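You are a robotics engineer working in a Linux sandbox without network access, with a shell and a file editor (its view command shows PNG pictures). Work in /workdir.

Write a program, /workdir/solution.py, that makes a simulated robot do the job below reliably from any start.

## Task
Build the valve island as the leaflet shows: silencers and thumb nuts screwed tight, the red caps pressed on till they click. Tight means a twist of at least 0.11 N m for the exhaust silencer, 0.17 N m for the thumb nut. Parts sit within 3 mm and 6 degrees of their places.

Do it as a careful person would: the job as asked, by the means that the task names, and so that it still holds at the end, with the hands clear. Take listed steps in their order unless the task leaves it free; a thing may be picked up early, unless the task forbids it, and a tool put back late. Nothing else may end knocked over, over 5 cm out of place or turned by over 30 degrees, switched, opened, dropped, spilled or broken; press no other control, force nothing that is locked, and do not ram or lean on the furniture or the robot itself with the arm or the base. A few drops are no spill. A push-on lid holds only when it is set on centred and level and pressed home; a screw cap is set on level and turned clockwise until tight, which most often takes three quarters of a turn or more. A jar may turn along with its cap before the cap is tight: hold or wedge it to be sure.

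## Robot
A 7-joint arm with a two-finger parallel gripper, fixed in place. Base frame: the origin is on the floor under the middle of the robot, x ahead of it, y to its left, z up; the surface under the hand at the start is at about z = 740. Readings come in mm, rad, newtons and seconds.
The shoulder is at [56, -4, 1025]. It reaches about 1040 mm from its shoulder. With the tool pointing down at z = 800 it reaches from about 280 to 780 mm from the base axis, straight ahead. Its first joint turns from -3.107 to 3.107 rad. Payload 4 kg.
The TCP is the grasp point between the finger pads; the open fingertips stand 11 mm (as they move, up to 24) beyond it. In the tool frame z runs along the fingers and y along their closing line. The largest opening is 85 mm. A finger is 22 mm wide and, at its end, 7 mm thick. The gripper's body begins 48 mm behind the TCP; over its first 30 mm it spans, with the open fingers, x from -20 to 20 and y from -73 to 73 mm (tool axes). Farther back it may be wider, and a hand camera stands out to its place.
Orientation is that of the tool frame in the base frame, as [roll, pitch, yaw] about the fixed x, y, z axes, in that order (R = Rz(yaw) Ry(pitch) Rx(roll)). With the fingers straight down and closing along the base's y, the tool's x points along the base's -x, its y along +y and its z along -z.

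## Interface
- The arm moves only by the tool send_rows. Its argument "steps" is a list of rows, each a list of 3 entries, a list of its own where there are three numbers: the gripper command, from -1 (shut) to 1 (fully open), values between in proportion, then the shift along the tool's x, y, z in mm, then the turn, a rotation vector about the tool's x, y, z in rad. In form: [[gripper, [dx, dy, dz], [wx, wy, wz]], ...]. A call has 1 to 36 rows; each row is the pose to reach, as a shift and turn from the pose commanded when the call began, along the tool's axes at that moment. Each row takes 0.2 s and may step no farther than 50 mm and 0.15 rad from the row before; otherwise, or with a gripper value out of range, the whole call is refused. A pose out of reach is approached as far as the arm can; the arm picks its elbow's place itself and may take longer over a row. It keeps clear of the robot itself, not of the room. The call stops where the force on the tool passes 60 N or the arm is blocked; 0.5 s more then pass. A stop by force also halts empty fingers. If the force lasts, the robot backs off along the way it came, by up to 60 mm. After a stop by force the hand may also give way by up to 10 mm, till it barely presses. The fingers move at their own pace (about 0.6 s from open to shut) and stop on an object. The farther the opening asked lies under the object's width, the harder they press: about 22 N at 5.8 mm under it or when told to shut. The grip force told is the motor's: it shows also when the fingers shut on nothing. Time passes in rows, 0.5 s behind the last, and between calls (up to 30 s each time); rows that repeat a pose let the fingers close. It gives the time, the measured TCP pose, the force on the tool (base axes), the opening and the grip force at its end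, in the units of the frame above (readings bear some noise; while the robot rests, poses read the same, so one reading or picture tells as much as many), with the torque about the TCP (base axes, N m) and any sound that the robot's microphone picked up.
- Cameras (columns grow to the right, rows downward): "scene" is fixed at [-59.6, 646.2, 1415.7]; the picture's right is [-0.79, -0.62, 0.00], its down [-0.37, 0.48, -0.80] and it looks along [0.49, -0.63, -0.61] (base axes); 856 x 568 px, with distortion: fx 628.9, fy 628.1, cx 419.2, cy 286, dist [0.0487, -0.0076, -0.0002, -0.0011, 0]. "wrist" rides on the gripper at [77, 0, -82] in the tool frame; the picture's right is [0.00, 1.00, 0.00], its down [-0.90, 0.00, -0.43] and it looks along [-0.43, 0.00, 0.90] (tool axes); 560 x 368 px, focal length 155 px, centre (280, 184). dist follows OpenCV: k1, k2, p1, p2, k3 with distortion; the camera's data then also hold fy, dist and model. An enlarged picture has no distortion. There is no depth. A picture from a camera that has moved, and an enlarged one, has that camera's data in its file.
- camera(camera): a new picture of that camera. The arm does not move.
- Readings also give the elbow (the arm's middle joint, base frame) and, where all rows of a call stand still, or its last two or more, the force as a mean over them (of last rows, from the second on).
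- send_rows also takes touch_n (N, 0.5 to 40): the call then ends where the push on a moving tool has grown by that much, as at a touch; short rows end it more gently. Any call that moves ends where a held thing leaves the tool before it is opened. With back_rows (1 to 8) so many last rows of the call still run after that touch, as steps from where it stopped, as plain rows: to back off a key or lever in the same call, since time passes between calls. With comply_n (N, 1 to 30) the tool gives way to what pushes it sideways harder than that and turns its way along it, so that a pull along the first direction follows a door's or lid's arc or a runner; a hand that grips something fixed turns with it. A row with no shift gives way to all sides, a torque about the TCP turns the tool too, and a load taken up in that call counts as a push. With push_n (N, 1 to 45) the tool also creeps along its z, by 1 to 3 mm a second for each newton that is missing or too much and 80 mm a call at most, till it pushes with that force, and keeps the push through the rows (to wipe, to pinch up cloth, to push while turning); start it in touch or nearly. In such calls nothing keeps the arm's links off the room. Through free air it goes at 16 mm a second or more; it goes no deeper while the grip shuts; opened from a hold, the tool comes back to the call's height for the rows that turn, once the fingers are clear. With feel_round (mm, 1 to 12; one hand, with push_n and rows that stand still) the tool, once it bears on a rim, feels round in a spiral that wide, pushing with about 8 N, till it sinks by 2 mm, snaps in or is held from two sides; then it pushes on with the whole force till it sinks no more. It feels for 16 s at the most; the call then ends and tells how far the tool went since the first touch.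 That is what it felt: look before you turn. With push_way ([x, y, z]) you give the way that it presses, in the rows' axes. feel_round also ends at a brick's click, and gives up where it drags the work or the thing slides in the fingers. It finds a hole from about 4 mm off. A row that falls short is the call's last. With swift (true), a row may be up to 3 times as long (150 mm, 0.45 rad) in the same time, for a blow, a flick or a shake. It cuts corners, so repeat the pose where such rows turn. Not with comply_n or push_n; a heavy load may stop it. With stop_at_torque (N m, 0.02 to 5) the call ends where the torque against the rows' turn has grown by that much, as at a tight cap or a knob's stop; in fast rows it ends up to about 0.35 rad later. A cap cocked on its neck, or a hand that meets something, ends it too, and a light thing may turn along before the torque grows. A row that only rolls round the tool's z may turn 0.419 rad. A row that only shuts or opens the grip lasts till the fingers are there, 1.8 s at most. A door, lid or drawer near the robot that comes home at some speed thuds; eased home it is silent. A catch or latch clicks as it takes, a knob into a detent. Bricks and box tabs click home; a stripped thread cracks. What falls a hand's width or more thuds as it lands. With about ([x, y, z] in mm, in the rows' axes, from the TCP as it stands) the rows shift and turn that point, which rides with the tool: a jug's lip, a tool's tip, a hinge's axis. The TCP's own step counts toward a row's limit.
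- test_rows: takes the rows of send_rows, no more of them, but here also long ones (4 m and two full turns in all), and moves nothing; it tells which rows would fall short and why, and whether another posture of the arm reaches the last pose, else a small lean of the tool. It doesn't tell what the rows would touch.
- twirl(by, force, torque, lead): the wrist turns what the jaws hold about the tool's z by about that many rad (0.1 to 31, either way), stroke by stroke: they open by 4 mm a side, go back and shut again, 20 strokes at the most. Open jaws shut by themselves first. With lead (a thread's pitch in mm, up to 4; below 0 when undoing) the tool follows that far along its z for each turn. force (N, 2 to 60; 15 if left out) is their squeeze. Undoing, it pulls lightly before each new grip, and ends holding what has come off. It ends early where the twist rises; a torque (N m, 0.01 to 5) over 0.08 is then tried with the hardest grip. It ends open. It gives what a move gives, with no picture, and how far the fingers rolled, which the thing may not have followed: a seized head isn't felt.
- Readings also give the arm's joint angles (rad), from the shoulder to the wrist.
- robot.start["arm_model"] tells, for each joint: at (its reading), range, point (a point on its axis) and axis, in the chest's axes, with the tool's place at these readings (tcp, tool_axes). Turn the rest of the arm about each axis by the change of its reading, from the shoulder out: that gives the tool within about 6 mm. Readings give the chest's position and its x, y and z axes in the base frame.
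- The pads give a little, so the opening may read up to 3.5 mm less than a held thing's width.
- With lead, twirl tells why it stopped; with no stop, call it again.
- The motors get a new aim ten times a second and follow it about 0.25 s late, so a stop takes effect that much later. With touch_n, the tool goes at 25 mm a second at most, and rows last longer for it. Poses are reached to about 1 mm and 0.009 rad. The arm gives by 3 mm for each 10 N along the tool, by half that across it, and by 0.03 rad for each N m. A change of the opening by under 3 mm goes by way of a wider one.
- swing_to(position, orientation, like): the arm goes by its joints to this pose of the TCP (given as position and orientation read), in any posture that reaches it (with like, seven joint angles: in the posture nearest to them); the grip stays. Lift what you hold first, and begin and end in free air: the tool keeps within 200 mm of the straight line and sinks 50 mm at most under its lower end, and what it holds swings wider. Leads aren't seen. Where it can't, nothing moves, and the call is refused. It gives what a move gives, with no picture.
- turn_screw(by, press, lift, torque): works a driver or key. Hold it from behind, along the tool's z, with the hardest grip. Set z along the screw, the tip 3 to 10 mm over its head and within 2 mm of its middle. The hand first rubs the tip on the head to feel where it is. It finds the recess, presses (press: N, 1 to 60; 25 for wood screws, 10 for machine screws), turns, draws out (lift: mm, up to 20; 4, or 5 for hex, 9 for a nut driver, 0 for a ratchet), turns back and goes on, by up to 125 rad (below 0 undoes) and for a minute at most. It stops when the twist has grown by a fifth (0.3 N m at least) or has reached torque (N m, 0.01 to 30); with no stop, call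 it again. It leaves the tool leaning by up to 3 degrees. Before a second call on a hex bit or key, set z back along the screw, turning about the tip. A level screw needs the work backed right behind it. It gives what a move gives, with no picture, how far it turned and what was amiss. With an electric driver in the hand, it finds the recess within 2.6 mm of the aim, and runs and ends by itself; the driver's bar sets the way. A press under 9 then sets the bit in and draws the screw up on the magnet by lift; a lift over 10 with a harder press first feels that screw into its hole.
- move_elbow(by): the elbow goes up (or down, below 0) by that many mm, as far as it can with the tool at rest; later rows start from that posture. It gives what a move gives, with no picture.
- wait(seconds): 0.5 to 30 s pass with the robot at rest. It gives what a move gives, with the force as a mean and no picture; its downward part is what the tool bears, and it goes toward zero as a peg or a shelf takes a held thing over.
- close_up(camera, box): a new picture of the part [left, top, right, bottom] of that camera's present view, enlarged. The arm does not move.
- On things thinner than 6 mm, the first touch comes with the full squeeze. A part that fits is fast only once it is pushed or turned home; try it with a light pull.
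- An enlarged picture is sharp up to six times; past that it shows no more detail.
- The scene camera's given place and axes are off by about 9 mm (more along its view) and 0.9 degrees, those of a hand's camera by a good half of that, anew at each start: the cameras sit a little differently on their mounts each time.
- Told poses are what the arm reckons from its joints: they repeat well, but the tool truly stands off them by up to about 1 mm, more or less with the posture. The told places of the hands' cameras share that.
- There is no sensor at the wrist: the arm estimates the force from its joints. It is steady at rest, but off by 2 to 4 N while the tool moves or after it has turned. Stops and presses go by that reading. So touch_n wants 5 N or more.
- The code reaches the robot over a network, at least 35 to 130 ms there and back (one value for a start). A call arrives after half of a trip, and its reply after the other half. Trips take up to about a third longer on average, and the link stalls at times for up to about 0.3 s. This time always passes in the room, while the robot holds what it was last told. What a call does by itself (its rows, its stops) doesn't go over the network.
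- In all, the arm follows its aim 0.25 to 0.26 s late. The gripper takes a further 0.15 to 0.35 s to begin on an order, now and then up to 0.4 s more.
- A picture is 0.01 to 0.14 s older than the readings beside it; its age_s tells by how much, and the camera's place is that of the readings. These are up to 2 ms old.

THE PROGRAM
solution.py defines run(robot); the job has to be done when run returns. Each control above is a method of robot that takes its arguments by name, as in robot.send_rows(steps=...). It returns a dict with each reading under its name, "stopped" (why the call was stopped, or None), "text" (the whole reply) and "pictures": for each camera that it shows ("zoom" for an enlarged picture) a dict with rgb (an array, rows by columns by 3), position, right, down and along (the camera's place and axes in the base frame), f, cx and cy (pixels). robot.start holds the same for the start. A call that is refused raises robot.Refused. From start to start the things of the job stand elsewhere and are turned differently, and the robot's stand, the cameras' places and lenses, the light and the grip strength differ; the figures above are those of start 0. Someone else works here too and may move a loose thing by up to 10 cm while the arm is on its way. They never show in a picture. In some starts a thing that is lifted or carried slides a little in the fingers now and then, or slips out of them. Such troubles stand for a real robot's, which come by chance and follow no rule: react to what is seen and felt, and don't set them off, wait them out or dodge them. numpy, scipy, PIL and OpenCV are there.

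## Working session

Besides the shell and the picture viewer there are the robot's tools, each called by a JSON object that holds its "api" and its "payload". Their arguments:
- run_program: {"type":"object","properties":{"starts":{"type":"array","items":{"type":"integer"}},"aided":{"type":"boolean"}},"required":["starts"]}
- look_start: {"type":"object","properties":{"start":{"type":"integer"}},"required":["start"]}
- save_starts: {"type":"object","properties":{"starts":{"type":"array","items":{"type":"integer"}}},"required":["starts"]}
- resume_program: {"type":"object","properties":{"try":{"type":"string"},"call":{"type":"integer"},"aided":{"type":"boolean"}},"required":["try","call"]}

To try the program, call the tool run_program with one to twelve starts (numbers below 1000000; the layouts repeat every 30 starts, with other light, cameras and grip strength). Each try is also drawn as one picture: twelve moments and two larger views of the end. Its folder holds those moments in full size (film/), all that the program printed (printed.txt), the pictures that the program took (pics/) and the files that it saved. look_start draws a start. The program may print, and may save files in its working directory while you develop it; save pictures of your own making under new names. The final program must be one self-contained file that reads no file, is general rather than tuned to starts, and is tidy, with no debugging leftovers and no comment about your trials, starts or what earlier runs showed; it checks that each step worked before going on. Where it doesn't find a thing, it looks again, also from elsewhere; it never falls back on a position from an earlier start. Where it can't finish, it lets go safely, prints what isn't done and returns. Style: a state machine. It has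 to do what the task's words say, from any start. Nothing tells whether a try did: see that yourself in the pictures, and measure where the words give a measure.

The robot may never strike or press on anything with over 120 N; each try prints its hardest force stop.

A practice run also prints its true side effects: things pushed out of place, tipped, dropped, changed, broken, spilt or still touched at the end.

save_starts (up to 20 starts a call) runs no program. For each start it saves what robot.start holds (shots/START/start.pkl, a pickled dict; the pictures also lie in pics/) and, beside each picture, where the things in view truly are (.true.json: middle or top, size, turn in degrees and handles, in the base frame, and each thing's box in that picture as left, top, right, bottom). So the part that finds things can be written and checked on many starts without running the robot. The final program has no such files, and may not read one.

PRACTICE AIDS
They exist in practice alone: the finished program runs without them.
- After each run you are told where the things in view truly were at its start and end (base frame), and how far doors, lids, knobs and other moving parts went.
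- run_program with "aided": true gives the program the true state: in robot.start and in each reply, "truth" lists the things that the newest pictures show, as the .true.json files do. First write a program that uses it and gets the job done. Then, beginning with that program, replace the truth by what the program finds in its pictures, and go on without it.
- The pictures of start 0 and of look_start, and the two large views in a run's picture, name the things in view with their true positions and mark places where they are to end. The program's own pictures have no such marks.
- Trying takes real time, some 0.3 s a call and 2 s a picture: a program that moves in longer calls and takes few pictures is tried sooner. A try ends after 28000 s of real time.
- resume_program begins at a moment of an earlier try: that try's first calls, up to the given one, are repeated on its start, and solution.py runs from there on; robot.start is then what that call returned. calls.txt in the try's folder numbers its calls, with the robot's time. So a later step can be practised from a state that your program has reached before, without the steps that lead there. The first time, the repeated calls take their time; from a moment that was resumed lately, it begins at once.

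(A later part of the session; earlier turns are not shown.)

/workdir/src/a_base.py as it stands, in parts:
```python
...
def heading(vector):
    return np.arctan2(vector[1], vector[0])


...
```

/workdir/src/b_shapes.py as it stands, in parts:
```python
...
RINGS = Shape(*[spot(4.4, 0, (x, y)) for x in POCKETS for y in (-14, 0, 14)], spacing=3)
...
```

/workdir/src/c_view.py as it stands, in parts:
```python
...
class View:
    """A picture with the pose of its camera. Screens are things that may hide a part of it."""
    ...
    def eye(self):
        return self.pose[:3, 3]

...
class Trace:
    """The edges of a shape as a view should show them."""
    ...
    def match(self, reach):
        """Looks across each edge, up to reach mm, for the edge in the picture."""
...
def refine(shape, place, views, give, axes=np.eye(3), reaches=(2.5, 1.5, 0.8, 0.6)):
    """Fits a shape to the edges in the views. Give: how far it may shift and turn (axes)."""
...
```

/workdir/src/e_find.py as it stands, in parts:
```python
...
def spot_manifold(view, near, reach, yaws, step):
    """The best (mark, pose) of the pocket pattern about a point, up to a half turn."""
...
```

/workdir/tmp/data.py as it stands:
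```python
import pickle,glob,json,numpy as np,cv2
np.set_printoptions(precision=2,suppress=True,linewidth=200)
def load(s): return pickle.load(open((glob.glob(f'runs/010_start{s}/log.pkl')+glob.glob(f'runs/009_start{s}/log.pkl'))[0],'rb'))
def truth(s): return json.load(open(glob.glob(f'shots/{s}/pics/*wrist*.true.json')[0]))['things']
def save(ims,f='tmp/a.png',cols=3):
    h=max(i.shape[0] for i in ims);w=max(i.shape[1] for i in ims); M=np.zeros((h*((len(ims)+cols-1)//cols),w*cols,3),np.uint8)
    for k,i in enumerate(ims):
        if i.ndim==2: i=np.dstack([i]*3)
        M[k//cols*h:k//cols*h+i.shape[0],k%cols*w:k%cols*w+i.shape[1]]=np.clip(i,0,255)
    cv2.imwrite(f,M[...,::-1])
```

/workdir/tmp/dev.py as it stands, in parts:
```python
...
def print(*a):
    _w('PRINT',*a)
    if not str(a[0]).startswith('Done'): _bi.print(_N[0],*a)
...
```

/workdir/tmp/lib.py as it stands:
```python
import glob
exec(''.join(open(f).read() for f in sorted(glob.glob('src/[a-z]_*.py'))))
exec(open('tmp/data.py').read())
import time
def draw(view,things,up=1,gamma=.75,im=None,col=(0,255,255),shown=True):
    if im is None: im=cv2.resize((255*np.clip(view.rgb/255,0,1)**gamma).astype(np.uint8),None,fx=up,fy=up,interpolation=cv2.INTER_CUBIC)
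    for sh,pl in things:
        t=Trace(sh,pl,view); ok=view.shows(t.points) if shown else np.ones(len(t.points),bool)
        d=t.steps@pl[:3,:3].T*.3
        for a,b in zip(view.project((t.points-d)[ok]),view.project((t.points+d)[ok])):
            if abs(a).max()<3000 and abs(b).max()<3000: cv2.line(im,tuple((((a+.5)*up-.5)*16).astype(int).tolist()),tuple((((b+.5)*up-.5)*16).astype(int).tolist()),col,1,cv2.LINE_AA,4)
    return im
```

```bash
cd /workdir; ls runs/011_start0; sed -n 1,135p runs/011_start0/trace.txt | cut -c1-250 | grep -v '^   #[0-9]* c[al]'
```

```text
calls.txt
film
film.png
log.pkl
pics
printed.txt
solution.py
trace.txt
locate [] cpu 1 
calibrate [] cpu 2 
   #2 t4 send_ 12  [-22.8, 0.0, 189.4] gap 85.1 F [2.6, -0.4, -1.5] j3 -0.40 j7 -1.44
   #3 t5 move_ 0 {'by': 200} [-22.3, 0.0, 189.3] gap 85.1 F [2.3, -0.7, -1.6] j3 -0.40 j7 -1.44
   #5 t7 send_ 3  [21.4, -0.2, 150.6] gap 85.1 F [2.6, 0.9, -2.0] j3 -0.44 j7 -1.06
   #6 t8 move_ 0 {'by': 200} [20.7, -0.0, 149.7] gap 85.1 F [2.5, 0.2, -2.2] j3 -0.27 j7 -0.97
   #8 t11 send_ 13  [-39.8, -35.7, 123.6] gap 85.1 F [2.6, -0.4, -2.8] j3 -0.43 j7 -0.46
   #9 t13 move_ 0 {'by': 200} [-39.4, -36.0, 123.9] gap 85.1 F [1.8, -0.3, -3.1] j3 -0.08 j7 -0.30
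   #11 t14 send_ 5  [39.4, -36.2, 124.6] gap 85.1 F [4.4, 0.5, -3.0] j3 -0.38 j7 0.56
   #12 t16 move_ 0 {'by': 200} [39.1, -36.3, 124.7] gap 85.1 F [5.1, 0.1, -3.7] j3 -0.15 j7 0.68
   #14 t19 send_ 12  [75.7, 0.0, 108.8] gap 85.1 F [2.8, -0.2, -2.7] j3 -0.56 j7 2.06
   #15 t20 move_ 0 {'by': 200} [75.4, -0.3, 108.7] gap 85.1 F [2.9, -0.6, -3.1] j3 -0.20 j7 2.28
  CAL 4 [2.7, 0.6, -9.5] [-0.003, 0.006, 0.007] misfit 0.23
survey [] cpu 4 
   #17 t25 send_ 12  [380.1, -21.5, 286.5] gap 85.1 F [2.9, 0.5, -2.9] j3 0.28 j7 0.99
   #20 t27 send_ 5  [380.6, 99.3, 260.1] gap 85.1 F [4.4, -0.5, -3.4] j3 0.09 j7 1.16
   #23 t30 send_ 11  [-0.8, -21.1, 287.1] gap 85.1 F [4.2, 0.2, -2.8] j3 0.13 j7 0.32
   #26 t32 send_ 5  [0.6, 99.8, 259.1] gap 85.1 F [4.0, 0.2, -4.0] j3 0.06 j7 0.59
   #29 t34 send_ 10  [-399.7, -20.4, 287.5] gap 85.1 F [3.8, 0.7, -2.9] j3 -0.07 j7 -0.67
   #32 t36 send_ 5  [-400.3, 100.0, 258.7] gap 85.1 F [3.7, 0.5, -2.5] j3 0.09 j7 -0.97
  BENCH [465.7, -112.3, 770.6] tray 0.83 [-319.0, 15.0, -31.0]; bin 0.55 [-475.0, 236.0, -31.0]; leaflet 0.45 [61.0, 232.0, -31.0]; bar rest 1.00 [297.0, 44.0, -31.0]; blanking block 0.81 [386.0, -73.0, -31.0]; clamp bar 0.92 [297.0, 44.0, -15.0]; co
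inspect [silencer in port 1] cpu 27 silencer 0.85 [-28.0, -115.0, -31.0]
   #35 t62 send_ 13  [-37.5, -148.9, 119.0] gap 85.1 F [4.0, 0.1, -3.3] j3 0.21 j7 0.07
decide [silencer in port 1] cpu 28 silencer 0.81 [-28.0, -115.0, -31.0]
  GRASP final True open 35 tilt 0 goal [-140.0, 8.0, -8.0] up 1.0
pick [silencer in port 1] cpu 28 silencer 0.81 [-28.0, -115.0, -31.0]
   #37 t65 send_ 2  [-28.3, -115.4, 60.5] gap 35.7 F [3.3, 1.1, -2.8] j3 0.20 j7 0.20
   #39 t66 send_ 1  [-28.1, -114.9, 52.3] gap 35.7 F [2.9, 0.8, -1.7] j3 0.19 j7 0.21
   #40 t68 send_ 10 {'touch_n': 7} [-28.4, -114.8, 4.9] gap 35.7 F [1.0, -1.1, 0.3] j3 0.12 j7 0.26
   #41 t70 send_ 1  [-28.4, -114.7, 6.1] gap 21.3 F [0.7, -1.2, 0.1] j3 0.12 j7 0.25
carry [silencer in port 1] cpu 29 
   #42 t73 send_ 15  [-139.7, 8.2, 67.2] gap 21.3 F [-0.1, -0.8, -0.9] j3 0.06 j7 0.23
  GAUGE silencer [-0.73, -0.24, 1.81] 0.010 mark 0.91
  SEAT silencer [-0.04, 0.07]
insert [silencer in port 1] cpu 29 
   #44 t74 send_ 2  [-139.8, 8.3, 42.7] gap 21.3 F [0.5, -0.4, -0.8] j3 0.05 j7 0.24
   #45 t76 send_ 8 {'touch_n': 7} [-140.0, 8.8, 36.5] gap 21.3 F [-0.4, -0.3, -1.1] j3 0.04 j7 0.24 stopped: stopped in row 7: the force on the tool changed by as much as was aske
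  HEIGHT silencer 6.0 off [-0.03, -0.12]
  HEIGHT silencer 6.0 off [-0.03, -0.12]
screw_on [silencer in port 1] cpu 29 
   #46 t78 send_ 8 {'push_n': 6} [-139.8, 8.9, 33.6] gap 21.3 F [-1.9, 0.1, 4.5] j3 0.04 j7 0.24
   #47 t113 twirl 0 {'by': 9.42, 'lead': 1.34, 'torque': 0.17} [-139.7, 7.2, 32.1] gap 32.7 F [-3.5, 0.8, 0.3] j3 0.83 j7 -2.22 fingers rolled: 9.425
leave [silencer in port 1] cpu 29 
   #48 t115 send_ 1  [-139.7, 7.2, 32.1] gap 30.8 F [-3.4, 1.0, 0.3] j3 0.83 j7 -2.22
   #49 t116 send_ 4  [-139.8, 7.1, 87.7] gap 30.8 F [-2.8, 0.3, 1.1] j3 0.93 j7 -2.32
  SEATED silencer 1 0.86 [0.41, 0.1, 1.17] tilt 0.1
PRINT Done: fetch the silencer in port 1
tighten [silencer in port 1] cpu 29 
   #51 t121 send_ 21  [-139.9, 7.4, 85.7] gap 33.4 F [0.4, -0.7, -0.9] j3 0.13 j7 0.02
   #52 t124 send_ 12  [-139.3, 7.5, 83.8] gap 33.4 F [-2.3, -0.2, -0.8] j3 -0.31 j7 1.37
   #53 t125 send_ 2  [-139.5, 7.9, 54.0] gap 33.4 F [-1.3, 0.1, 1.0] j3 -0.28 j7 1.34
   #54 t126 send_ 5 {'touch_n': 7} [-139.6, 7.7, 28.6] gap 33.4 F [-0.1, -0.5, -0.3] j3 -0.26 j7 1.32
   #55 t170 twirl 0 {'by': 15.0, 'lead': 1.34, 'torque': 0.17} [-139.5, 8.0, 28.7] gap 33.4 F [0.7, -0.2, -0.7] j3 0.30 j7 -0.51 stopped: the twist at the wrist rose to the torque asked for fingers rolled: 9.233
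   #56 t172 send_ 4  [-138.6, 7.6, 83.7] gap 33.4 F [1.4, -1.3, -2.5] j3 0.34 j7 -0.56
   #57 t173 send_ 6  [-139.8, 8.2, 83.8] gap 33.4 F [0.5, -0.6, -0.4] j3 0.55 j7 -1.19
   #58 t174 move_ 0 {'by': 200} [-139.9, 8.4, 84.2] gap 33.4 F [0.7, -1.0, -0.3] j3 0.40 j7 -1.29
   #60 t179 send_ 21  [-139.6, 8.6, 84.2] gap 33.4 F [0.7, -0.9, -0.9] j3 -0.38 j7 1.04
   #61 t180 send_ 2  [-139.9, 8.6, 83.8] gap 33.4 F [0.1, -0.3, -1.3] j3 -0.46 j7 1.25
   #62 t181 move_ 0 {'by': 200} [-140.0, 8.3, 84.5] gap 33.4 F [0.9, -0.1, -2.1] j3 -0.32 j7 1.34
  SEATED silencer 2 0.84 [0.21, -0.29, 0.38] tilt 0.1
PRINT Done: tighten the silencer in port 1
inspect [silencer in port 2] cpu 29 silencer 0.82 [130.0, 153.0, -31.0]
   #64 t185 send_ 15  [116.1, 121.4, 118.8] gap 33.4 F [2.0, 0.1, -1.5] j3 0.25 j7 0.13
decide [silencer in port 2] cpu 30 silencer 0.81 [130.0, 154.0, -31.0]
  GRASP final True open 35 tilt 0 goal [140.0, 8.0, -8.0] up 1.0
pick [silencer in port 2] cpu 30 silencer 0.81 [130.0, 154.0, -31.0]
   #66 t188 send_ 4  [130.5, 154.2, 61.2] gap 35.7 F [1.8, 0.4, -1.3] j3 0.26 j7 0.04
   #68 t188 send_ 1  [130.1, 153.8, 52.7] gap 35.7 F [1.6, -0.4, -0.4] j3 0.26 j7 0.03
   #69 t191 send_ 10 {'touch_n': 7} [129.9, 154.2, 5.5] gap 35.7 F [-1.2, -0.4, -0.6] j3 0.25 j7 0.04
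   #70 t192 send_ 1  [129.9, 154.3, 5.5] gap 21.7 F [-1.1, -0.4, -0.5] j3 0.25 j7 0.04
carry [silencer in port 2] cpu 30 
   #71 t195 send_ 11  [140.2, 7.9, 66.6] gap 21.7 F [0.0, -0.1, -0.7] j3 0.24 j7 0.21
  GAUGE silencer [-0.31, -0.12, 0.46] 0.000 mark 0.95
  SEAT silencer [-0.09, 0.02]
insert [silencer in port 2] cpu 30 
   #73 t196 send_ 2  [140.0, 8.4, 41.3] gap 21.7 F [-0.2, -0.3, -1.3] j3 0.23 j7 0.22
   #74 t198 send_ 8 {'touch_n': 7} [140.5, 8.3, 34.6] gap 21.7 F [-0.8, 0.7, 0.0] j3 0.23 j7 0.22 stopped: stopped in row 6: the force on the tool changed by as much as was aske
  HEIGHT silencer 6.0 off [0.14, -0.16]
  HEIGHT silencer 6.0 off [0.14, -0.16]
screw_on [silencer in port 2] cpu 30 
   #75 t200 send_ 8 {'push_n': 6} [140.5, 8.3, 31.3] gap 21.7 F [-1.8, 1.4, 4.2] j3 0.23 j7 0.22
   #76 t235 twirl 0 {'by': 9.42, 'lead': 1.34, 'torque': 0.17} [140.2, 8.4, 30.1] gap 32.7 F [-4.9, 0.7, 0.6] j3 0.93 j7 -2.41 fingers rolled: 9.425
leave [silencer in port 2] cpu 30 
   #77 t236 send_ 1  [140.2, 8.3, 30.1] gap 30.4 F [-4.7, 0.8, 0.6] j3 0.93 j7 -2.41
   #78 t238 send_ 4  [139.2, 8.1, 86.0] gap 30.4 F [-4.6, 0.4, 0.9] j3 1.00 j7 -2.48
  SEATED silencer 1 0.81 [0.13, 0.66, 1.75] tilt 0.4
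PRINT Done: fetch the silencer in port 2
tighten [silencer in port 2] cpu 30 
   #80 t243 send_ 21  [139.9, 9.1, 85.1] gap 33.4 F [0.1, 0.6, -1.2] j3 0.24 j7 -0.06
   #81 t246 send_ 13  [140.2, 8.7, 84.3] gap 33.4 F [-0.4, -0.1, -0.6] j3 -0.25 j7 1.41
   #82 t247 send_ 2  [140.7, 9.0, 54.4] gap 33.4 F [-0.4, -0.4, -0.8] j3 -0.24 j7 1.40
   #83 t248 send_ 5 {'touch_n': 7} [139.9, 8.6, 29.9] gap 33.4 F [0.9, 1.1, -0.4] j3 -0.23 j7 1.38
   #84 t291 twirl 0 {'by': 15.0, 'lead': 1.34, 'torque': 0.17} [139.9, 8.3, 28.5] gap 32.7 F [-0.7, 0.5, 0.9] j3 0.26 j7 -0.20 stopped: the twist at the wrist rose to the torque asked for fingers rolled: 9.058
   #85 t292 send_ 4  [140.6, 9.1, 84.0] gap 32.7 F [-0.2, 1.0, -1.2] j3 0.28 j7 -0.22
   #86 t295 send_ 9  [139.8, 8.4, 84.3] gap 32.7 F [-1.7, 1.3, 0.5] j3 0.59 j7 -1.18
   #87 t297 move_ 0 {'by': 200} [139.9, 8.5, 84.5] gap 32.7 F [-1.4, 1.0, 0.5] j3 0.08 j7 -1.51
   #89 t301 send_ 21  [140.2, 8.3, 84.7] gap 32.7 F [0.5, 1.0, 1.1] j3 -0.69 j7 0.84
   #90 t302 send_ 2  [140.3, 8.6, 85.0] gap 32.7 F [-0.6, 1.3, 0.8] j3 -0.75 j7 1.07
   #91 t305 move_ 0 {'by': 200} [140.3, 8.7, 85.1] gap 32.7 F [-0.1, 1.1, 0.1] j3 0.03 j7 1.58
  SEATED silencer 2 0.84 [-0.0, 0.23, -0.17] tilt 0.1
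PRINT Done: tighten the silencer in port 2
inspect [green valve in pocket 1] cpu 31 green valve 0.82 [-177.0, -180.0, -31.0]
   #93 t308 send_ 11  [-167.6, -213.0, 129.6] gap 32.7 F [0.8, -0.1, 0.8] j3 0.01 j7 0.01
decide [green valve in pocket 1] cpu 32 green valve 0.80 [-176.0, -179.0, -31.0]
```

```bash
cd /workdir; grep -E 'HEIGHT|GAUGE|SEAT|PRINT|GRASP' runs/011_start0/trace.txt | cut -c1-150 | head -70; head -22 runs/011_start2/trace.txt | cut -c1-200
```

```text
  GRASP final True open 35 tilt 0 goal [-140.0, 8.0, -8.0] up 1.0
  GAUGE silencer [-0.73, -0.24, 1.81] 0.010 mark 0.91
  SEAT silencer [-0.04, 0.07]
  HEIGHT silencer 6.0 off [-0.03, -0.12]
  HEIGHT silencer 6.0 off [-0.03, -0.12]
  SEATED silencer 1 0.86 [0.41, 0.1, 1.17] tilt 0.1
PRINT Done: fetch the silencer in port 1
  SEATED silencer 2 0.84 [0.21, -0.29, 0.38] tilt 0.1
PRINT Done: tighten the silencer in port 1
  GRASP final True open 35 tilt 0 goal [140.0, 8.0, -8.0] up 1.0
  GAUGE silencer [-0.31, -0.12, 0.46] 0.000 mark 0.95
  SEAT silencer [-0.09, 0.02]
  HEIGHT silencer 6.0 off [0.14, -0.16]
  HEIGHT silencer 6.0 off [0.14, -0.16]
  SEATED silencer 1 0.81 [0.13, 0.66, 1.75] tilt 0.4
PRINT Done: fetch the silencer in port 2
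  SEATED silencer 2 0.84 [-0.0, 0.23, -0.17] tilt 0.1
PRINT Done: tighten the silencer in port 2
  GRASP final False open 65 tilt 15 goal [10.0, -125.0, -31.0] up 1.0
  GAUGE green valve [-1.43, -0.19, 1.58] 0.017 mark 0.95
  GAUGE green valve [-0.87, -0.08, 1.14] 0.003 mark 0.95
  GRASP final True open 65 tilt 0 goal [-70.0, 0.0, 0.0] up 1.0
  GAUGE green valve [-0.44, -0.31, 0.72] 0.016 mark 0.92
  SEAT green valve [0.42, 0.08]
  HEIGHT green valve -0.9 off [0.09, 0.8]
  HEIGHT green valve -0.9 off [0.09, 0.8]
  SEATED green valve 1 0.89 [0.8, 0.22, -0.63] tilt 0.5
PRINT Done: fetch the green valve in pocket 1
  GRASP final True open 65 tilt 0 goal [35.0, -0.0, 0.0] up 1.0
  GAUGE green valve [-0.52, -0.52, -1.11] 0.046 mark 0.73
  SEAT green valve [-0.07, -0.07]
  HEIGHT green valve 1.4 off [-1.58, -0.14]
  HEIGHT green valve 1.4 off [-1.58, -0.14]
  SEATED green valve 1 0.90 [0.15, -0.15, -0.58] tilt 0.5
PRINT Done: fetch the green valve in pocket 4
  GRASP final True open 65 tilt 0 goal [-35.0, 0.0, 0.0] up 1.0
  GAUGE orange valve [-0.51, -0.28, 0.88] 0.016 mark 0.88
  SEAT orange valve [0.37, 0.1]
  HEIGHT orange valve -0.9 off [0.1, 0.28]
  HEIGHT orange valve -0.9 off [0.1, 0.28]
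  SEATED orange valve 1 0.89 [0.52, 0.2, -0.56] tilt 0.2
PRINT Done: fetch the orange valve in pocket 2
  GRASP final True open 65 tilt 0 goal [70.0, 0.0, 0.0] up 1.0
  GAUGE orange valve [-1.28, -0.3, 1.17] 0.007 mark 0.87
  SEAT orange valve [0.42, 0.38]
  HEIGHT orange valve -1.1 off [-0.99, 0.22]
  HEIGHT orange valve -1.1 off [-0.99, 0.22]
  SEATED orange valve 1 0.90 [0.21, 0.04, -0.59] tilt 0.2
PRINT Done: fetch the orange valve in pocket 5
  GRASP final True open 65 tilt 0 goal [0.0, 0.0, 0.0] up 1.0
  GAUGE blanking block [-0.98, 0.09, 1.23] 0.025 mark 0.79
  SEAT blanking block [0.12, 0.08]
  HEIGHT blanking block -1.1 off [-0.65, -0.5]
  HEIGHT blanking block -1.1 off [-0.65, -0.5]
  SEATED blanking block 1 0.80 [0.63, -0.17, -0.28] tilt 0.2
PRINT Done: fetch the blanking block in pocket 3
  GRASP final True open 29 tilt 0 goal [0.0, -14.0, 28.0] up 1.0
  GAUGE clamp bar [-0.08, -0.05, 0.32] 0.003 mark 0.91
PRINT carry: the seat of the clamp bar on the studs does not show
  GAUGE clamp bar [-0.01, -0.14, 0.67] 0.005 mark 0.89
  GRASP final True open 29 tilt 0 goal [0.0, -14.0, 28.0] up 1.0
PRINT pick: the fingers shut to 0.0 mm, not on the clamp bar
  GRASP final True open 29 tilt 0 goal [0.0, -14.0, 28.0] up 1.0
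  GAUGE clamp bar [0.52, 0.01, 0.07] 0.005 mark 0.90
PRINT carry: the seat of the clamp bar on the studs does not show
  GAUGE clamp bar [-0.0, -0.14, 0.25] 0.005 mark 0.97
  GRASP final True open 29 tilt 0 goal [0.0, -14.0, 28.0] up 1.0
  GAUGE clamp bar [-0.08, -0.11, 0.14] 0.004 mark 0.90
PRINT carry: the seat of the clamp bar on the studs does not show
  GAUGE clamp bar [-0.0, -0.13, 0.33] 0.003 mark 0.99
locate [] cpu 1 
   #1 camera 
calibrate [] cpu 2 
   #2 t6 send_ 20  [56.4, -26.6, 227.1] gap 85.1 F [-2.5, 5.8, 1.4] j3 -0.42 j7 -0.43
   #3 t8 send_ 8  [-22.8, 0.2, 189.9] gap 85.1 F [-1.7, 4.8, 0.4] j3 -0.19 j7 -1.64
   #4 close_up [125, 42, 436, 246]
   #5 t10 send_ 3  [19.8, 0.4, 149.8] gap 85.1 F [-1.8, 6.1, 1.8] j3 -0.29 j7 -1.23
   #6 close_up [125, 42, 436, 247]
   #7 t13 send_ 13  [-39.2, -35.9, 124.6] gap 85.1 F [-2.3, 4.6, 2.2] j3 -0.43 j7 -0.63
   #8 t14 move_ 0 {'by': 200} [-39.1, -35.6, 124.5] gap 85.1 F [-1.7, 4.6, 1.8] j3 -0.26 j7 -0.55
   #9 close_up [124, 42, 435, 247]
   #10 t16 send_ 5  [38.9, -35.8, 124.2] gap 85.1 F [-0.3, 4.7, 1.6] j3 -0.52 j7 0.22
   #11 t17 move_ 0 {'by': 200} [39.4, -36.0, 123.9] gap 85.1 F [-0.4, 4.6, 2.3] j3 -0.34 j7 0.33
   #12 close_up [124, 43, 435, 247]
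   #13 t20 send_ 12  [76.1, -0.0, 107.9] gap 85.1 F [-0.2, 2.5, 0.5] j3 -0.76 j7 1.70
   #14 t22 move_ 0 {'by': 200} [75.9, 0.0, 107.9] gap 85.1 F [1.0, 1.1, 0.2] j3 -0.34 j7 1.97
   #15 close_up [124, 42, 435, 246]
PRINT calibrate: the manifold's pockets do not show
recover [] cpu 5 
locate [] cpu 5 
   #16 t29 send_ 18  [299.6, -156.2, 308.9] gap 85.1 F [-3.9, 5.2, 1.4] j3 0.35 j7 0.11
   #17 camera 
```

```bash
cd /workdir; cat >> tmp/lib.py <<'EOF'
class Run:
    def __init__(s,name):
        s.dir='runs/'+name; s.log=pickle.load(open(s.dir+'/log.pkl','rb')); s.calls=[c for c in s.log if isinstance(c[2],dict)]
        s.C,s.tint=np.eye(4),np.ones(3)
    def picture(s,n):
        rep=s.calls[n][2]; k='zoom' if 'zoom' in rep['pictures'] else 'wrist'; p=dict(rep['pictures'][k])
        p['rgb']=cv2.imread(f'{s.dir}/pics/{n:03d}_{k}.png')[...,::-1].copy(); return p
    def view(s,n): return View(s.picture(n),s.C,s.tint,s.calls[n][2]['finger_gap'])
    def pics(s): return [n for n,c in enumerate(s.calls) if c[0] in('camera','close_up')]
EOF
cat > tmp/t1.py <<'EOF'
exec(open('tmp/lib.py').read())
ims=[]
for name in('011_start2','011_start0'):
    R=Run(name); P=R.pics()
    m,M=spot_manifold(R.view(P[0]),np.array([400,0,771.]),800,np.radians(np.arange(0,180,4)),2.5); print(m,M[:3,3])
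    for n in P[1:6]:
        v=R.view(n); yaws = heading(M[:, 0]) + np.radians(np.arange(-6, 6.1, 1.5)); o=[]
        for rise in(0,-8,8):
            mm,f=spot_manifold(v,M[:3,3]+rise*Z,60,yaws,1.0)
            pl=refine(RINGS,f,[v],(3,3,8,.02,.02,.02),reaches=(4,3,2,1,.6)); t=Trace(RINGS,pl,v).match(.6)
            o.append('%.2f %.2f'%(mm,np.mean(t.found*(abs(t.offsets)<.8))))
            if rise==0 and len(ims)<6: ims.append(draw(v,[(RINGS,pl)]))
        print(n,o)
save(ims)
EOF
python3 tmp/t1.py
```

```text
Traceback (most recent call last):
  File "/workdir/tmp/t1.py", line 5, in <module>
    m,M=spot_manifold(R.view(P[0]),np.array([400,0,771.]),800,np.radians(np.arange(0,180,4)),2.5); print(m,M[:3,3])
                      ~~~~~~^^^^^^
  File "<string>", line 20, in view
KeyError: 'finger_gap'
```

View /workdir/tmp/a.png

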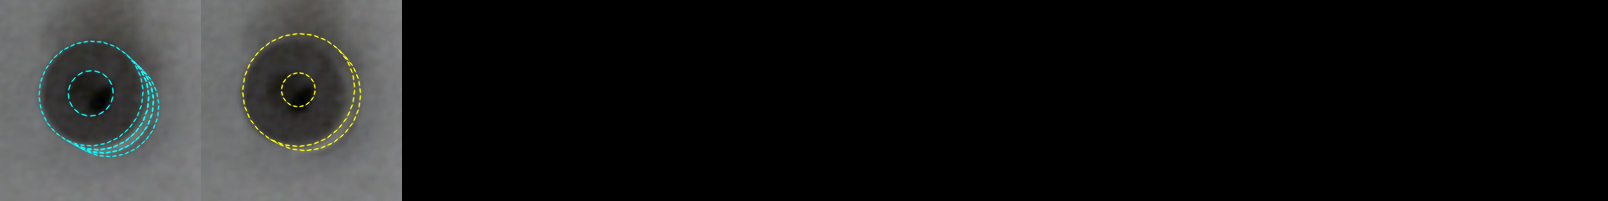

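```bash
cd /workdir; python3 - <<'EOF'
s=open('tmp/lib.py').read()
s=s.replace("s.calls[n][2]['finger_gap'])","next(c[2]['finger_gap'] for c in s.calls[n::-1] if 'finger_gap' in c[2]))")
open('tmp/lib.py','w').write(s)
EOF
python3 tmp/t1.py
```

```text
0.7432512640953064 [402.5 320.  771. ][ WARN:0@1.437] global loadsave.cpp:275 findDecoder imread_('runs/011_start2/pics/004_zoom.png'): can't open/read file: check file path/integrity
Traceback (most recent call last):
  File "/workdir/tmp/t1.py", line 7, in <module>
    v=R.view(n); yaws = heading(M[:, 0]) + np.radians(np.arange(-6, 6.1, 1.5)); o=[]
  File "<string>", line 20, in view
  File "<string>", line 19, in picture
TypeError: 'NoneType' object is not subscriptable
```

View /workdir/tmp/a.png

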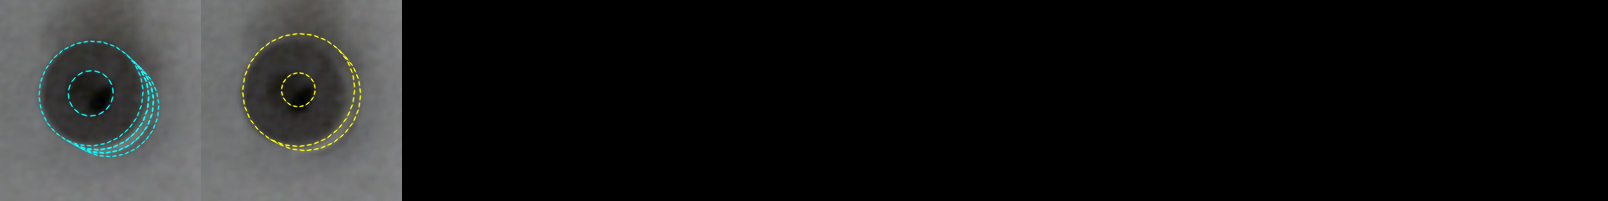

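```bash
cd /workdir; ls runs/011_start2/pics | grep png | tr '\n' ' '; echo; ls runs/011_start0/pics | grep png | tr '\n' ' '
```

```text
000_scene.png 000_wrist.png 001_wrist.png 005_zoom.png 007_zoom.png 011_zoom.png 014_zoom.png 018_zoom.png 021_wrist.png 024_zoom.png 027_zoom.png 029_zoom.png 032_zoom.png 035_zoom.png 038_wrist.png 041_zoom.png 044_zoom.png 046_zoom.png 048_zoom.png 052_zoom.png 055_wrist.png 057_zoom.png 060_zoom.png 062_zoom.png 064_zoom.png 068_zoom.png 071_wrist.png 075_zoom.png 077_zoom.png 079_zoom.png 082_zoom.png 085_zoom.png 089_wrist.png 092_wrist.png 095_zoom.png 098_zoom.png 100_zoom.png 102_zoom.png 106_zoom.png 110_wrist.png 113_wrist.png 116_zoom.png 118_zoom.png 121_zoom.png 123_zoom.png 127_zoom.png 
000_scene.png 000_wrist.png 001_wrist.png 005_zoom.png 008_zoom.png 012_zoom.png 015_zoom.png 019_zoom.png 022_wrist.png 023_zoom.png 025_wrist.png 026_zoom.png 028_wrist.png 029_zoom.png 032_wrist.png 033_zoom.png 035_wrist.png 036_zoom.png 038_wrist.png 039_zoom.png 042_zoom.png 044_zoom.png 050_zoom.png 059_zoom.png 070_zoom.png 075_zoom.png 077_zoom.png 079_zoom.png 085_zoom.png 093_zoom.png 104_zoom.png 108_zoom.png 111_zoom.png 113_zoom.png 118_zoom.png 121_zoom.png 127_zoom.png 129_zoom.png 136_zoom.png 142_zoom.png 144_zoom.png 146_zoom.png 153_zoom.png 158_zoom.png 160_zoom.png 163_zoom.png 169_zoom.png 175_zoom.png 178_zoom.png 181_zoom.png 188_zoom.png 195_zoom.png 197_zoom.png 199_zoom.png 204_zoom.png 210_zoom.png 212_zoom.png 214_zoom.png 219_zoom.png 222_zoom.png 229_zoom.png 231_zoom.png 238_zoom.png 240_zoom.png 242_zoom.png 248_zoom.png 251_zoom.png 257_zoom.png 259_zoom.png 264_zoom.png 268_zoom.png 274_zoom.png 276_zoom.png 281_zoom.png 287_zoom.png 290_zoom.png 295_zoom.png 301_zoom.png 303_zoom.png 308_zoom.png 315_zoom.png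 317_zoom.png 322_zoom.png 328_zoom.png 330_zoom.png 336_zoom.png 342_zoom.png 344_zoom.png 349_zoom.png 355_zoom.png 357_zoom.png 363_zoom.png 369_zoom.png 371_zoom.png 376_zoom.png 382_zoom.png 384_zoom.png 390_zoom.png 396_zoom.png 398_zoom.png 403_zoom.png 409_zoom.png 411_zoom.png 417_zoom.png 423_zoom.png 425_zoom.png 430_zoom.png 436_zoom.png 438_zoom.png 444_zoom.png 450_zoom.png 452_zoom.png 457_zoom.png 463_zoom.png 465_zoom.png 470_zoom.png 477_zoom.png 479_zoom.png 484_zoom.png 490_zoom.png 492_zoom.png 497_zoom.png 503_zoom.png 505_zoom.png 511_zoom.png 517_zoom.png 519_zoom.png 524_zoom.png 530_zoom.png 532_zoom.png 537_zoom.png 544_zoom.png 546_zoom.png 551_zoom.png 557_zoom.png 559_zoom.png 564_zoom.png 570_zoom.png 572_zoom.png 578_zoom.png 584_zoom.png 586_zoom.png 592_zoom.png 595_zoom.png 601_zoom.png 603_zoom.png 609_zoom.png 612_zoom.png 619_zoom.png 621_zoom.png 626_zoom.png 632_zoom.png 634_zoom.png 639_zoom.png 645_zoom.png 647_zoom.png 652_zoom.png 659_zoom.png 
```

```bash
cd /workdir; python3 - <<'EOF'
s=open('tmp/lib.py').read()
s=s.replace("f'{s.dir}/pics/{n:03d}_{k}.png'","sorted(glob.glob(s.dir+'/pics/*.png'),key=lambda f:int(f.split('/')[-1].split('_')[0]))[2+s.pics().index(n)]")
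open('tmp/lib.py','w').write(s)
EOF
python3 tmp/t1.py
```

```text
0.7432512640953064 [402.5 320.  771. ]
4 ['0.74 0.78', '0.83 0.77', '0.34 0.48']
6 ['0.57 0.84', '0.81 0.84', '0.21 0.60']
9 ['0.70 0.95', '0.68 0.80', '0.26 0.60']
12 ['0.62 0.93', '0.79 0.93', '0.23 0.59']
15 ['0.73 0.98', '0.73 0.98', '0.31 0.61']
0.5501638650894165 [ 462.5 -122.5  771. ]
4 ['0.51 0.94', '0.86 0.94', '0.21 0.61']
7 ['0.38 0.90', '0.75 0.89', '0.18 0.46']
10 ['0.23 0.81', '0.73 1.00', '0.20 0.24']
13 ['0.48 0.99', '0.85 0.99', '0.19 0.61']
16 ['0.33 0.81', '0.80 1.00', '0.20 0.26']
```

View /workdir/tmp/a.png

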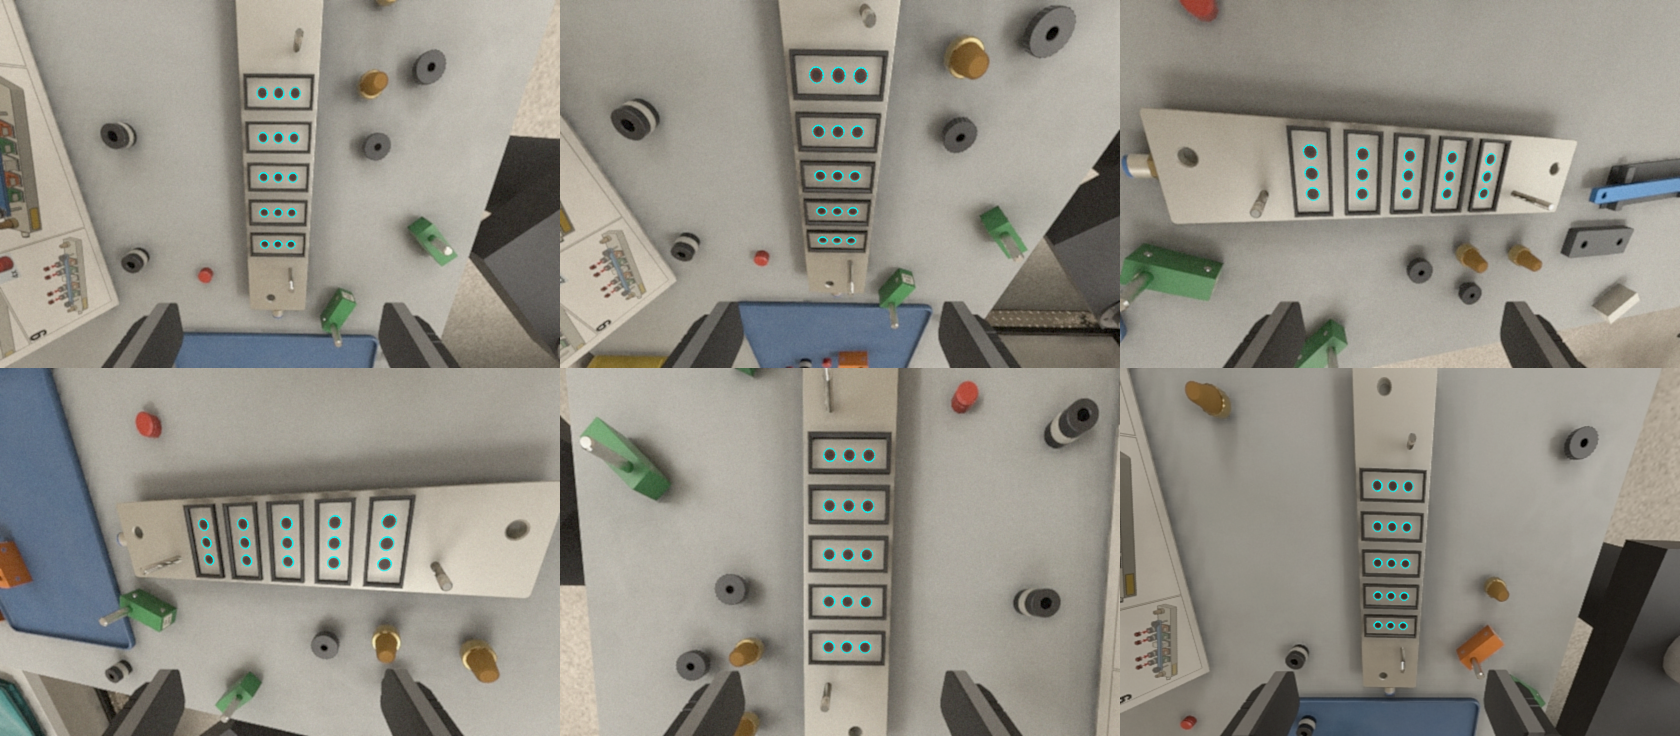

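```bash
cd /workdir; grep -n BENCH runs/011_start0/trace.txt | cut -c1-1200; awk '/#19[0-9] /{p=1} /#25[0-9] /{p=0} p' runs/011_start0/trace.txt | cut -c1-170 | grep -v 'close_up\|move_'; grep -c '^search' runs/011_start0/trace.txt; grep -A3 '^inspect' runs/011_start0/trace.txt | grep '^inspect' | tail -8
```

```text
39:  BENCH [465.7, -112.3, 770.6] tray 0.83 [-319.0, 15.0, -31.0]; bin 0.55 [-475.0, 236.0, -31.0]; leaflet 0.45 [61.0, 232.0, -31.0]; bar rest 1.00 [297.0, 44.0, -31.0]; blanking block 0.81 [386.0, -73.0, -31.0]; clamp bar 0.92 [297.0, 44.0, -15.0]; coil 0.87 [-126.0, 117.0, -31.0]; coil 0.86 [-243.0, 118.0, -27.0]; coil 0.82 [-522.0, 87.0, -31.0]; coil 0.86 [-495.0, -140.0, -31.0]; green valve 0.82 [-177.0, -180.0, -31.0]; green valve 0.68 [-293.0, 68.0, -27.0]; holder 0.80 [267.0, -80.0, -31.0]; orange valve 0.89 [-106.0, -109.0, -31.0]; orange valve 0.70 [-320.0, -53.0, -27.0]; red cap 0.98 [-250.0, 294.0, -31.0]; red cap 0.94 [-315.0, 147.0, -27.0]; red cap 0.83 [-362.0, 145.0, -27.0]; red cap 0.89 [-496.0, 163.0, -31.0]; silencer 0.82 [130.0, 153.0, -31.0]; silencer 0.85 [-28.0, -115.0, -31.0]; thumb nut 0.92 [504.0, 17.0, -31.0]; thumb nut 0.83 [110.0, -169.0, -31.0]; unknown thing 0.00 [543.0, 432.0, -31.0]; unknown thing 0.00 [484.0, 413.0, -31.0]; unknown thing 0.00 [345.0, 348.0, -31.0]; unknown thing 0.00 [341.0, 387.0, -31.0]; unknown thing 0.00 [-602.0, 289.0, -31.0]
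   #191 t457 send_ 1  [297.4, 43.2, 58.1] gap 29.3 F [0.7, -0.2, -1.0] j3 -0.01 j7 -0.29
   #192 t460 send_ 10 {'touch_n': 7} [297.4, 43.2, 10.5] gap 29.3 F [0.5, -0.8, 0.8] j3 -0.01 j7 -0.28
   #193 t461 send_ 1  [297.1, 43.0, 11.4] gap 16.0 F [0.4, -0.9, 0.7] j3 -0.01 j7 -0.28
carry [clamp bar on the studs] cpu 47 
   #194 t465 send_ 15  [-0.2, -14.0, 100.4] gap 16.0 F [-1.5, -0.6, 0.5] j3 0.12 j7 -1.22
  GAUGE clamp bar [-0.08, -0.05, 0.32] 0.003 mark 0.91
PRINT carry: the seat of the clamp bar on the studs does not show
recover [clamp bar on the studs] cpu 47 
   #196 t466 send_ 2  [-0.3, -13.8, 130.6] gap 16.0 F [-0.8, -0.3, 0.0] j3 0.13 j7 -1.23
unload [clamp bar on the studs] cpu 47 
set_down [clamp bar on the studs] cpu 47 
   #197 t468 send_ 7  [9.6, -125.3, 25.3] gap 16.0 F [-0.6, -0.7, 1.0] j3 0.04 j7 -0.73
  GAUGE clamp bar [-0.01, -0.14, 0.67] 0.005 mark 0.89
   #199 t469 send_ 2  [9.8, -125.3, 3.1] gap 16.0 F [-0.2, -0.6, 0.2] j3 0.04 j7 -0.72
   #200 t471 send_ 5 {'touch_n': 7} [9.6, -125.4, -2.5] gap 16.0 F [-0.2, -0.1, -0.3] j3 0.04 j7 -0.72 stopped: stopped in row 5: the force on the tool changed by as much
   #201 t472 send_ 1  [9.7, -125.3, -2.6] gap 30.4 F [-0.1, 0.0, -0.4] j3 0.04 j7 -0.73
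   #202 t473 send_ 4  [8.5, -125.6, 52.5] gap 30.4 F [-0.2, 0.0, -0.1] j3 0.06 j7 -0.74
inspect [clamp bar on the studs] cpu 48 clamp bar 1.00 [10.0, -125.0, -30.0]
   #203 t475 send_ 8  [0.5, -147.9, 153.2] gap 30.4 F [-0.2, -0.4, -1.4] j3 -0.08 j7 -0.01
decide [clamp bar on the studs] cpu 49 clamp bar 0.82 [10.0, -125.0, -31.0]
  GRASP final True open 29 tilt 0 goal [0.0, -14.0, 28.0] up 1.0
pick [clamp bar on the studs] cpu 49 clamp bar 0.82 [10.0, -125.0, -31.0]
   #205 t479 send_ 8  [10.5, -125.3, 49.6] gap 29.3 F [-1.1, 1.7, 0.5] j3 0.07 j7 -0.70
   #207 t480 send_ 1  [9.8, -124.6, 42.2] gap 29.3 F [-0.9, 0.9, 1.0] j3 0.07 j7 -0.70
   #208 t482 send_ 10 {'touch_n': 7} [9.5, -124.4, -4.9] gap 29.3 F [0.3, -1.6, -0.4] j3 0.04 j7 -0.68
   #209 t484 send_ 1  [9.4, -124.5, -5.0] gap 0.0 F [0.0, -1.1, -0.6] j3 0.04 j7 -0.68
PRINT pick: the fingers shut to 0.0 mm, not on the clamp bar
recover [clamp bar on the studs] cpu 49 
   #210 t485 send_ 1  [9.4, -124.5, -4.9] gap 9.9 F [-0.3, -0.7, -1.1] j3 0.04 j7 -0.68
   #211 t486 send_ 3  [10.0, -124.5, 50.3] gap 9.9 F [-1.0, -0.8, -2.4] j3 0.04 j7 -0.73
inspect [clamp bar on the studs] cpu 49 clamp bar 0.86 [10.0, -125.0, -31.0]
   #212 t488 send_ 8  [0.0, -148.1, 153.0] gap 9.9 F [0.5, -1.6, -2.4] j3 -0.10 j7 -0.01
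inspect [clamp bar on the studs] cpu 52 clamp bar 0.87 [96.0, -120.0, -31.0]
   #214 t492 send_ 2  [81.9, -140.9, 151.1] gap 9.9 F [1.1, -0.9, -1.2] j3 0.01 j7 0.02
decide [clamp bar on the studs] cpu 53 clamp bar 0.92 [97.0, -120.0, -31.0]
  GRASP final True open 29 tilt 0 goal [0.0, -14.0, 28.0] up 1.0
pick [clamp bar on the studs] cpu 53 clamp bar 0.92 [97.0, -120.0, -31.0]
   #216 t495 send_ 6  [96.8, -121.0, 50.1] gap 28.9 F [0.4, -1.6, -0.6] j3 0.12 j7 -0.43
   #218 t496 send_ 1  [96.1, -119.6, 42.7] gap 28.9 F [0.1, -1.5, -1.0] j3 0.12 j7 -0.43
   #219 t498 send_ 10 {'touch_n': 7} [97.0, -120.1, -5.0] gap 28.9 F [0.1, 2.4, 0.6] j3 0.08 j7 -0.40
   #220 t500 send_ 1  [97.0, -120.0, -4.9] gap 16.0 F [0.2, 2.6, 0.6] j3 0.08 j7 -0.40
carry [clamp bar on the studs] cpu 53 
   #221 t502 send_ 9  [0.7, -12.9, 100.1] gap 16.0 F [-0.5, 0.6, -2.0] j3 0.21 j7 -1.17
  GAUGE clamp bar [0.52, 0.01, 0.07] 0.005 mark 0.90
PRINT carry: the seat of the clamp bar on the studs does not show
recover [clamp bar on the studs] cpu 53 
   #223 t503 send_ 2  [0.8, -13.2, 130.4] gap 16.0 F [0.4, 0.9, -1.5] j3 0.23 j7 -1.18
unload [clamp bar on the studs] cpu 53 
set_down [clamp bar on the studs] cpu 53 
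   #224 t505 send_ 7  [10.2, -125.3, 25.3] gap 16.0 F [0.5, 1.6, -1.3] j3 0.10 j7 -0.65
  GAUGE clamp bar [-0.0, -0.14, 0.25] 0.005 mark 0.97
   #226 t507 send_ 2  [10.0, -124.8, 1.3] gap 16.0 F [0.6, 0.8, -0.3] j3 0.08 j7 -0.64
   #227 t508 send_ 5 {'touch_n': 7} [10.0, -124.6, -5.1] gap 16.0 F [-0.3, 0.3, 4.3] j3 0.07 j7 -0.63
   #228 t510 send_ 1  [10.0, -124.5, -5.1] gap 30.4 F [-0.2, 0.2, -0.3] j3 0.07 j7 -0.63
   #229 t511 send_ 4  [9.7, -125.4, 48.3] gap 30.4 F [-0.1, -0.1, -1.5] j3 0.13 j7 -0.66
inspect [clamp bar on the studs] cpu 54 clamp bar 1.00 [10.0, -124.0, -31.0]
   #230 t513 send_ 8  [-0.7, -147.6, 151.3] gap 30.4 F [0.5, 0.2, -0.6] j3 0.01 j7 0.00
decide [clamp bar on the studs] cpu 54 clamp bar 0.86 [9.0, -125.0, -31.0]
  GRASP final True open 29 tilt 0 goal [0.0, -14.0, 28.0] up 1.0
pick [clamp bar on the studs] cpu 54 clamp bar 0.86 [9.0, -125.0, -31.0]
   #232 t516 send_ 8  [9.1, -125.5, 49.5] gap 28.9 F [-0.4, 0.6, -0.9] j3 0.13 j7 -0.65
   #234 t517 send_ 1  [9.9, -124.7, 40.9] gap 28.9 F [-1.3, 0.7, -0.6] j3 0.13 j7 -0.64
   #235 t519 send_ 10 {'touch_n': 7} [9.9, -124.5, -5.4] gap 28.9 F [0.5, -0.2, 0.8] j3 0.08 j7 -0.60
   #236 t520 send_ 1  [9.9, -124.5, -5.4] gap 16.0 F [0.7, -0.3, 1.0] j3 0.08 j7 -0.60
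carry [clamp bar on the studs] cpu 54 
   #237 t523 send_ 8  [0.4, -13.1, 99.1] gap 16.0 F [1.1, 0.0, -0.6] j3 0.24 j7 -1.15
  GAUGE clamp bar [-0.08, -0.11, 0.14] 0.004 mark 0.90
PRINT carry: the seat of the clamp bar on the studs does not show
recover [clamp bar on the studs] cpu 54 
   #239 t524 send_ 2  [0.3, -13.1, 129.2] gap 16.0 F [0.9, -0.5, -2.5] j3 0.25 j7 -1.16
unload [clamp bar on the studs] cpu 54 
set_down [clamp bar on the studs] cpu 54 
   #240 t526 send_ 7  [10.2, -125.1, 25.1] gap 16.0 F [1.0, 0.5, -0.5] j3 0.12 j7 -0.61
  GAUGE clamp bar [-0.0, -0.13, 0.33] 0.003 mark 0.99
   #242 t527 send_ 2  [10.0, -125.3, 1.5] gap 16.0 F [0.6, -0.6, -0.6] j3 0.09 j7 -0.60
   #243 t529 send_ 5 {'touch_n': 7} [10.3, -125.4, -5.5] gap 16.0 F [-0.7, 0.3, 2.4] j3 0.08 j7 -0.59
   #244 t530 send_ 1  [10.2, -125.0, -7.2] gap 30.4 F [-0.3, 0.4, 2.6] j3 0.08 j7 -0.59
   #245 t531 send_ 4  [9.8, -125.6, 47.9] gap 30.4 F [0.6, 0.4, -1.4] j3 0.15 j7 -0.62
inspect [clamp bar on the studs] cpu 55 clamp bar 1.00 [10.0, -125.0, -32.0]
   #246 t533 send_ 8  [-0.1, -147.7, 151.5] gap 30.4 F [1.4, -0.8, -1.0] j3 0.04 j7 0.02
decide [clamp bar on the studs] cpu 55 clamp bar 0.86 [10.0, -125.0, -32.0]
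  GRASP final False open 29 tilt 0 goal [10.0, -125.0, -31.0] up 1.0
pick [clamp bar on the studs] cpu 55 clamp bar 0.86 [10.0, -125.0, -32.0]
   #248 t536 send_ 8  [9.9, -125.9, 51.7] gap 29.3 F [1.1, 0.1, -1.0] j3 0.15 j7 -0.62
0
inspect [clamp bar on the studs] cpu 82 clamp bar 1.00 [10.0, -125.0, -33.0]
inspect [clamp bar on the studs] cpu 83 clamp bar 1.00 [10.0, -124.0, -33.0]
inspect [clamp bar on the studs] cpu 85 clamp bar 1.00 [10.0, -125.0, -31.0]
inspect [clamp bar on the studs] cpu 86 clamp bar 1.00 [10.0, -125.0, -32.0]
inspect [clamp bar on the studs] cpu 88 clamp bar 1.00 [10.0, -124.0, -32.0]
inspect [clamp bar on the studs] cpu 89 clamp bar 1.00 [10.0, -125.0, -32.0]
inspect [clamp bar on the studs] cpu 90 clamp bar 1.00 [10.0, -124.0, -32.0]
inspect [clamp bar on the studs] cpu 92 clamp bar 1.00 [10.0, -124.0, -32.0]
```

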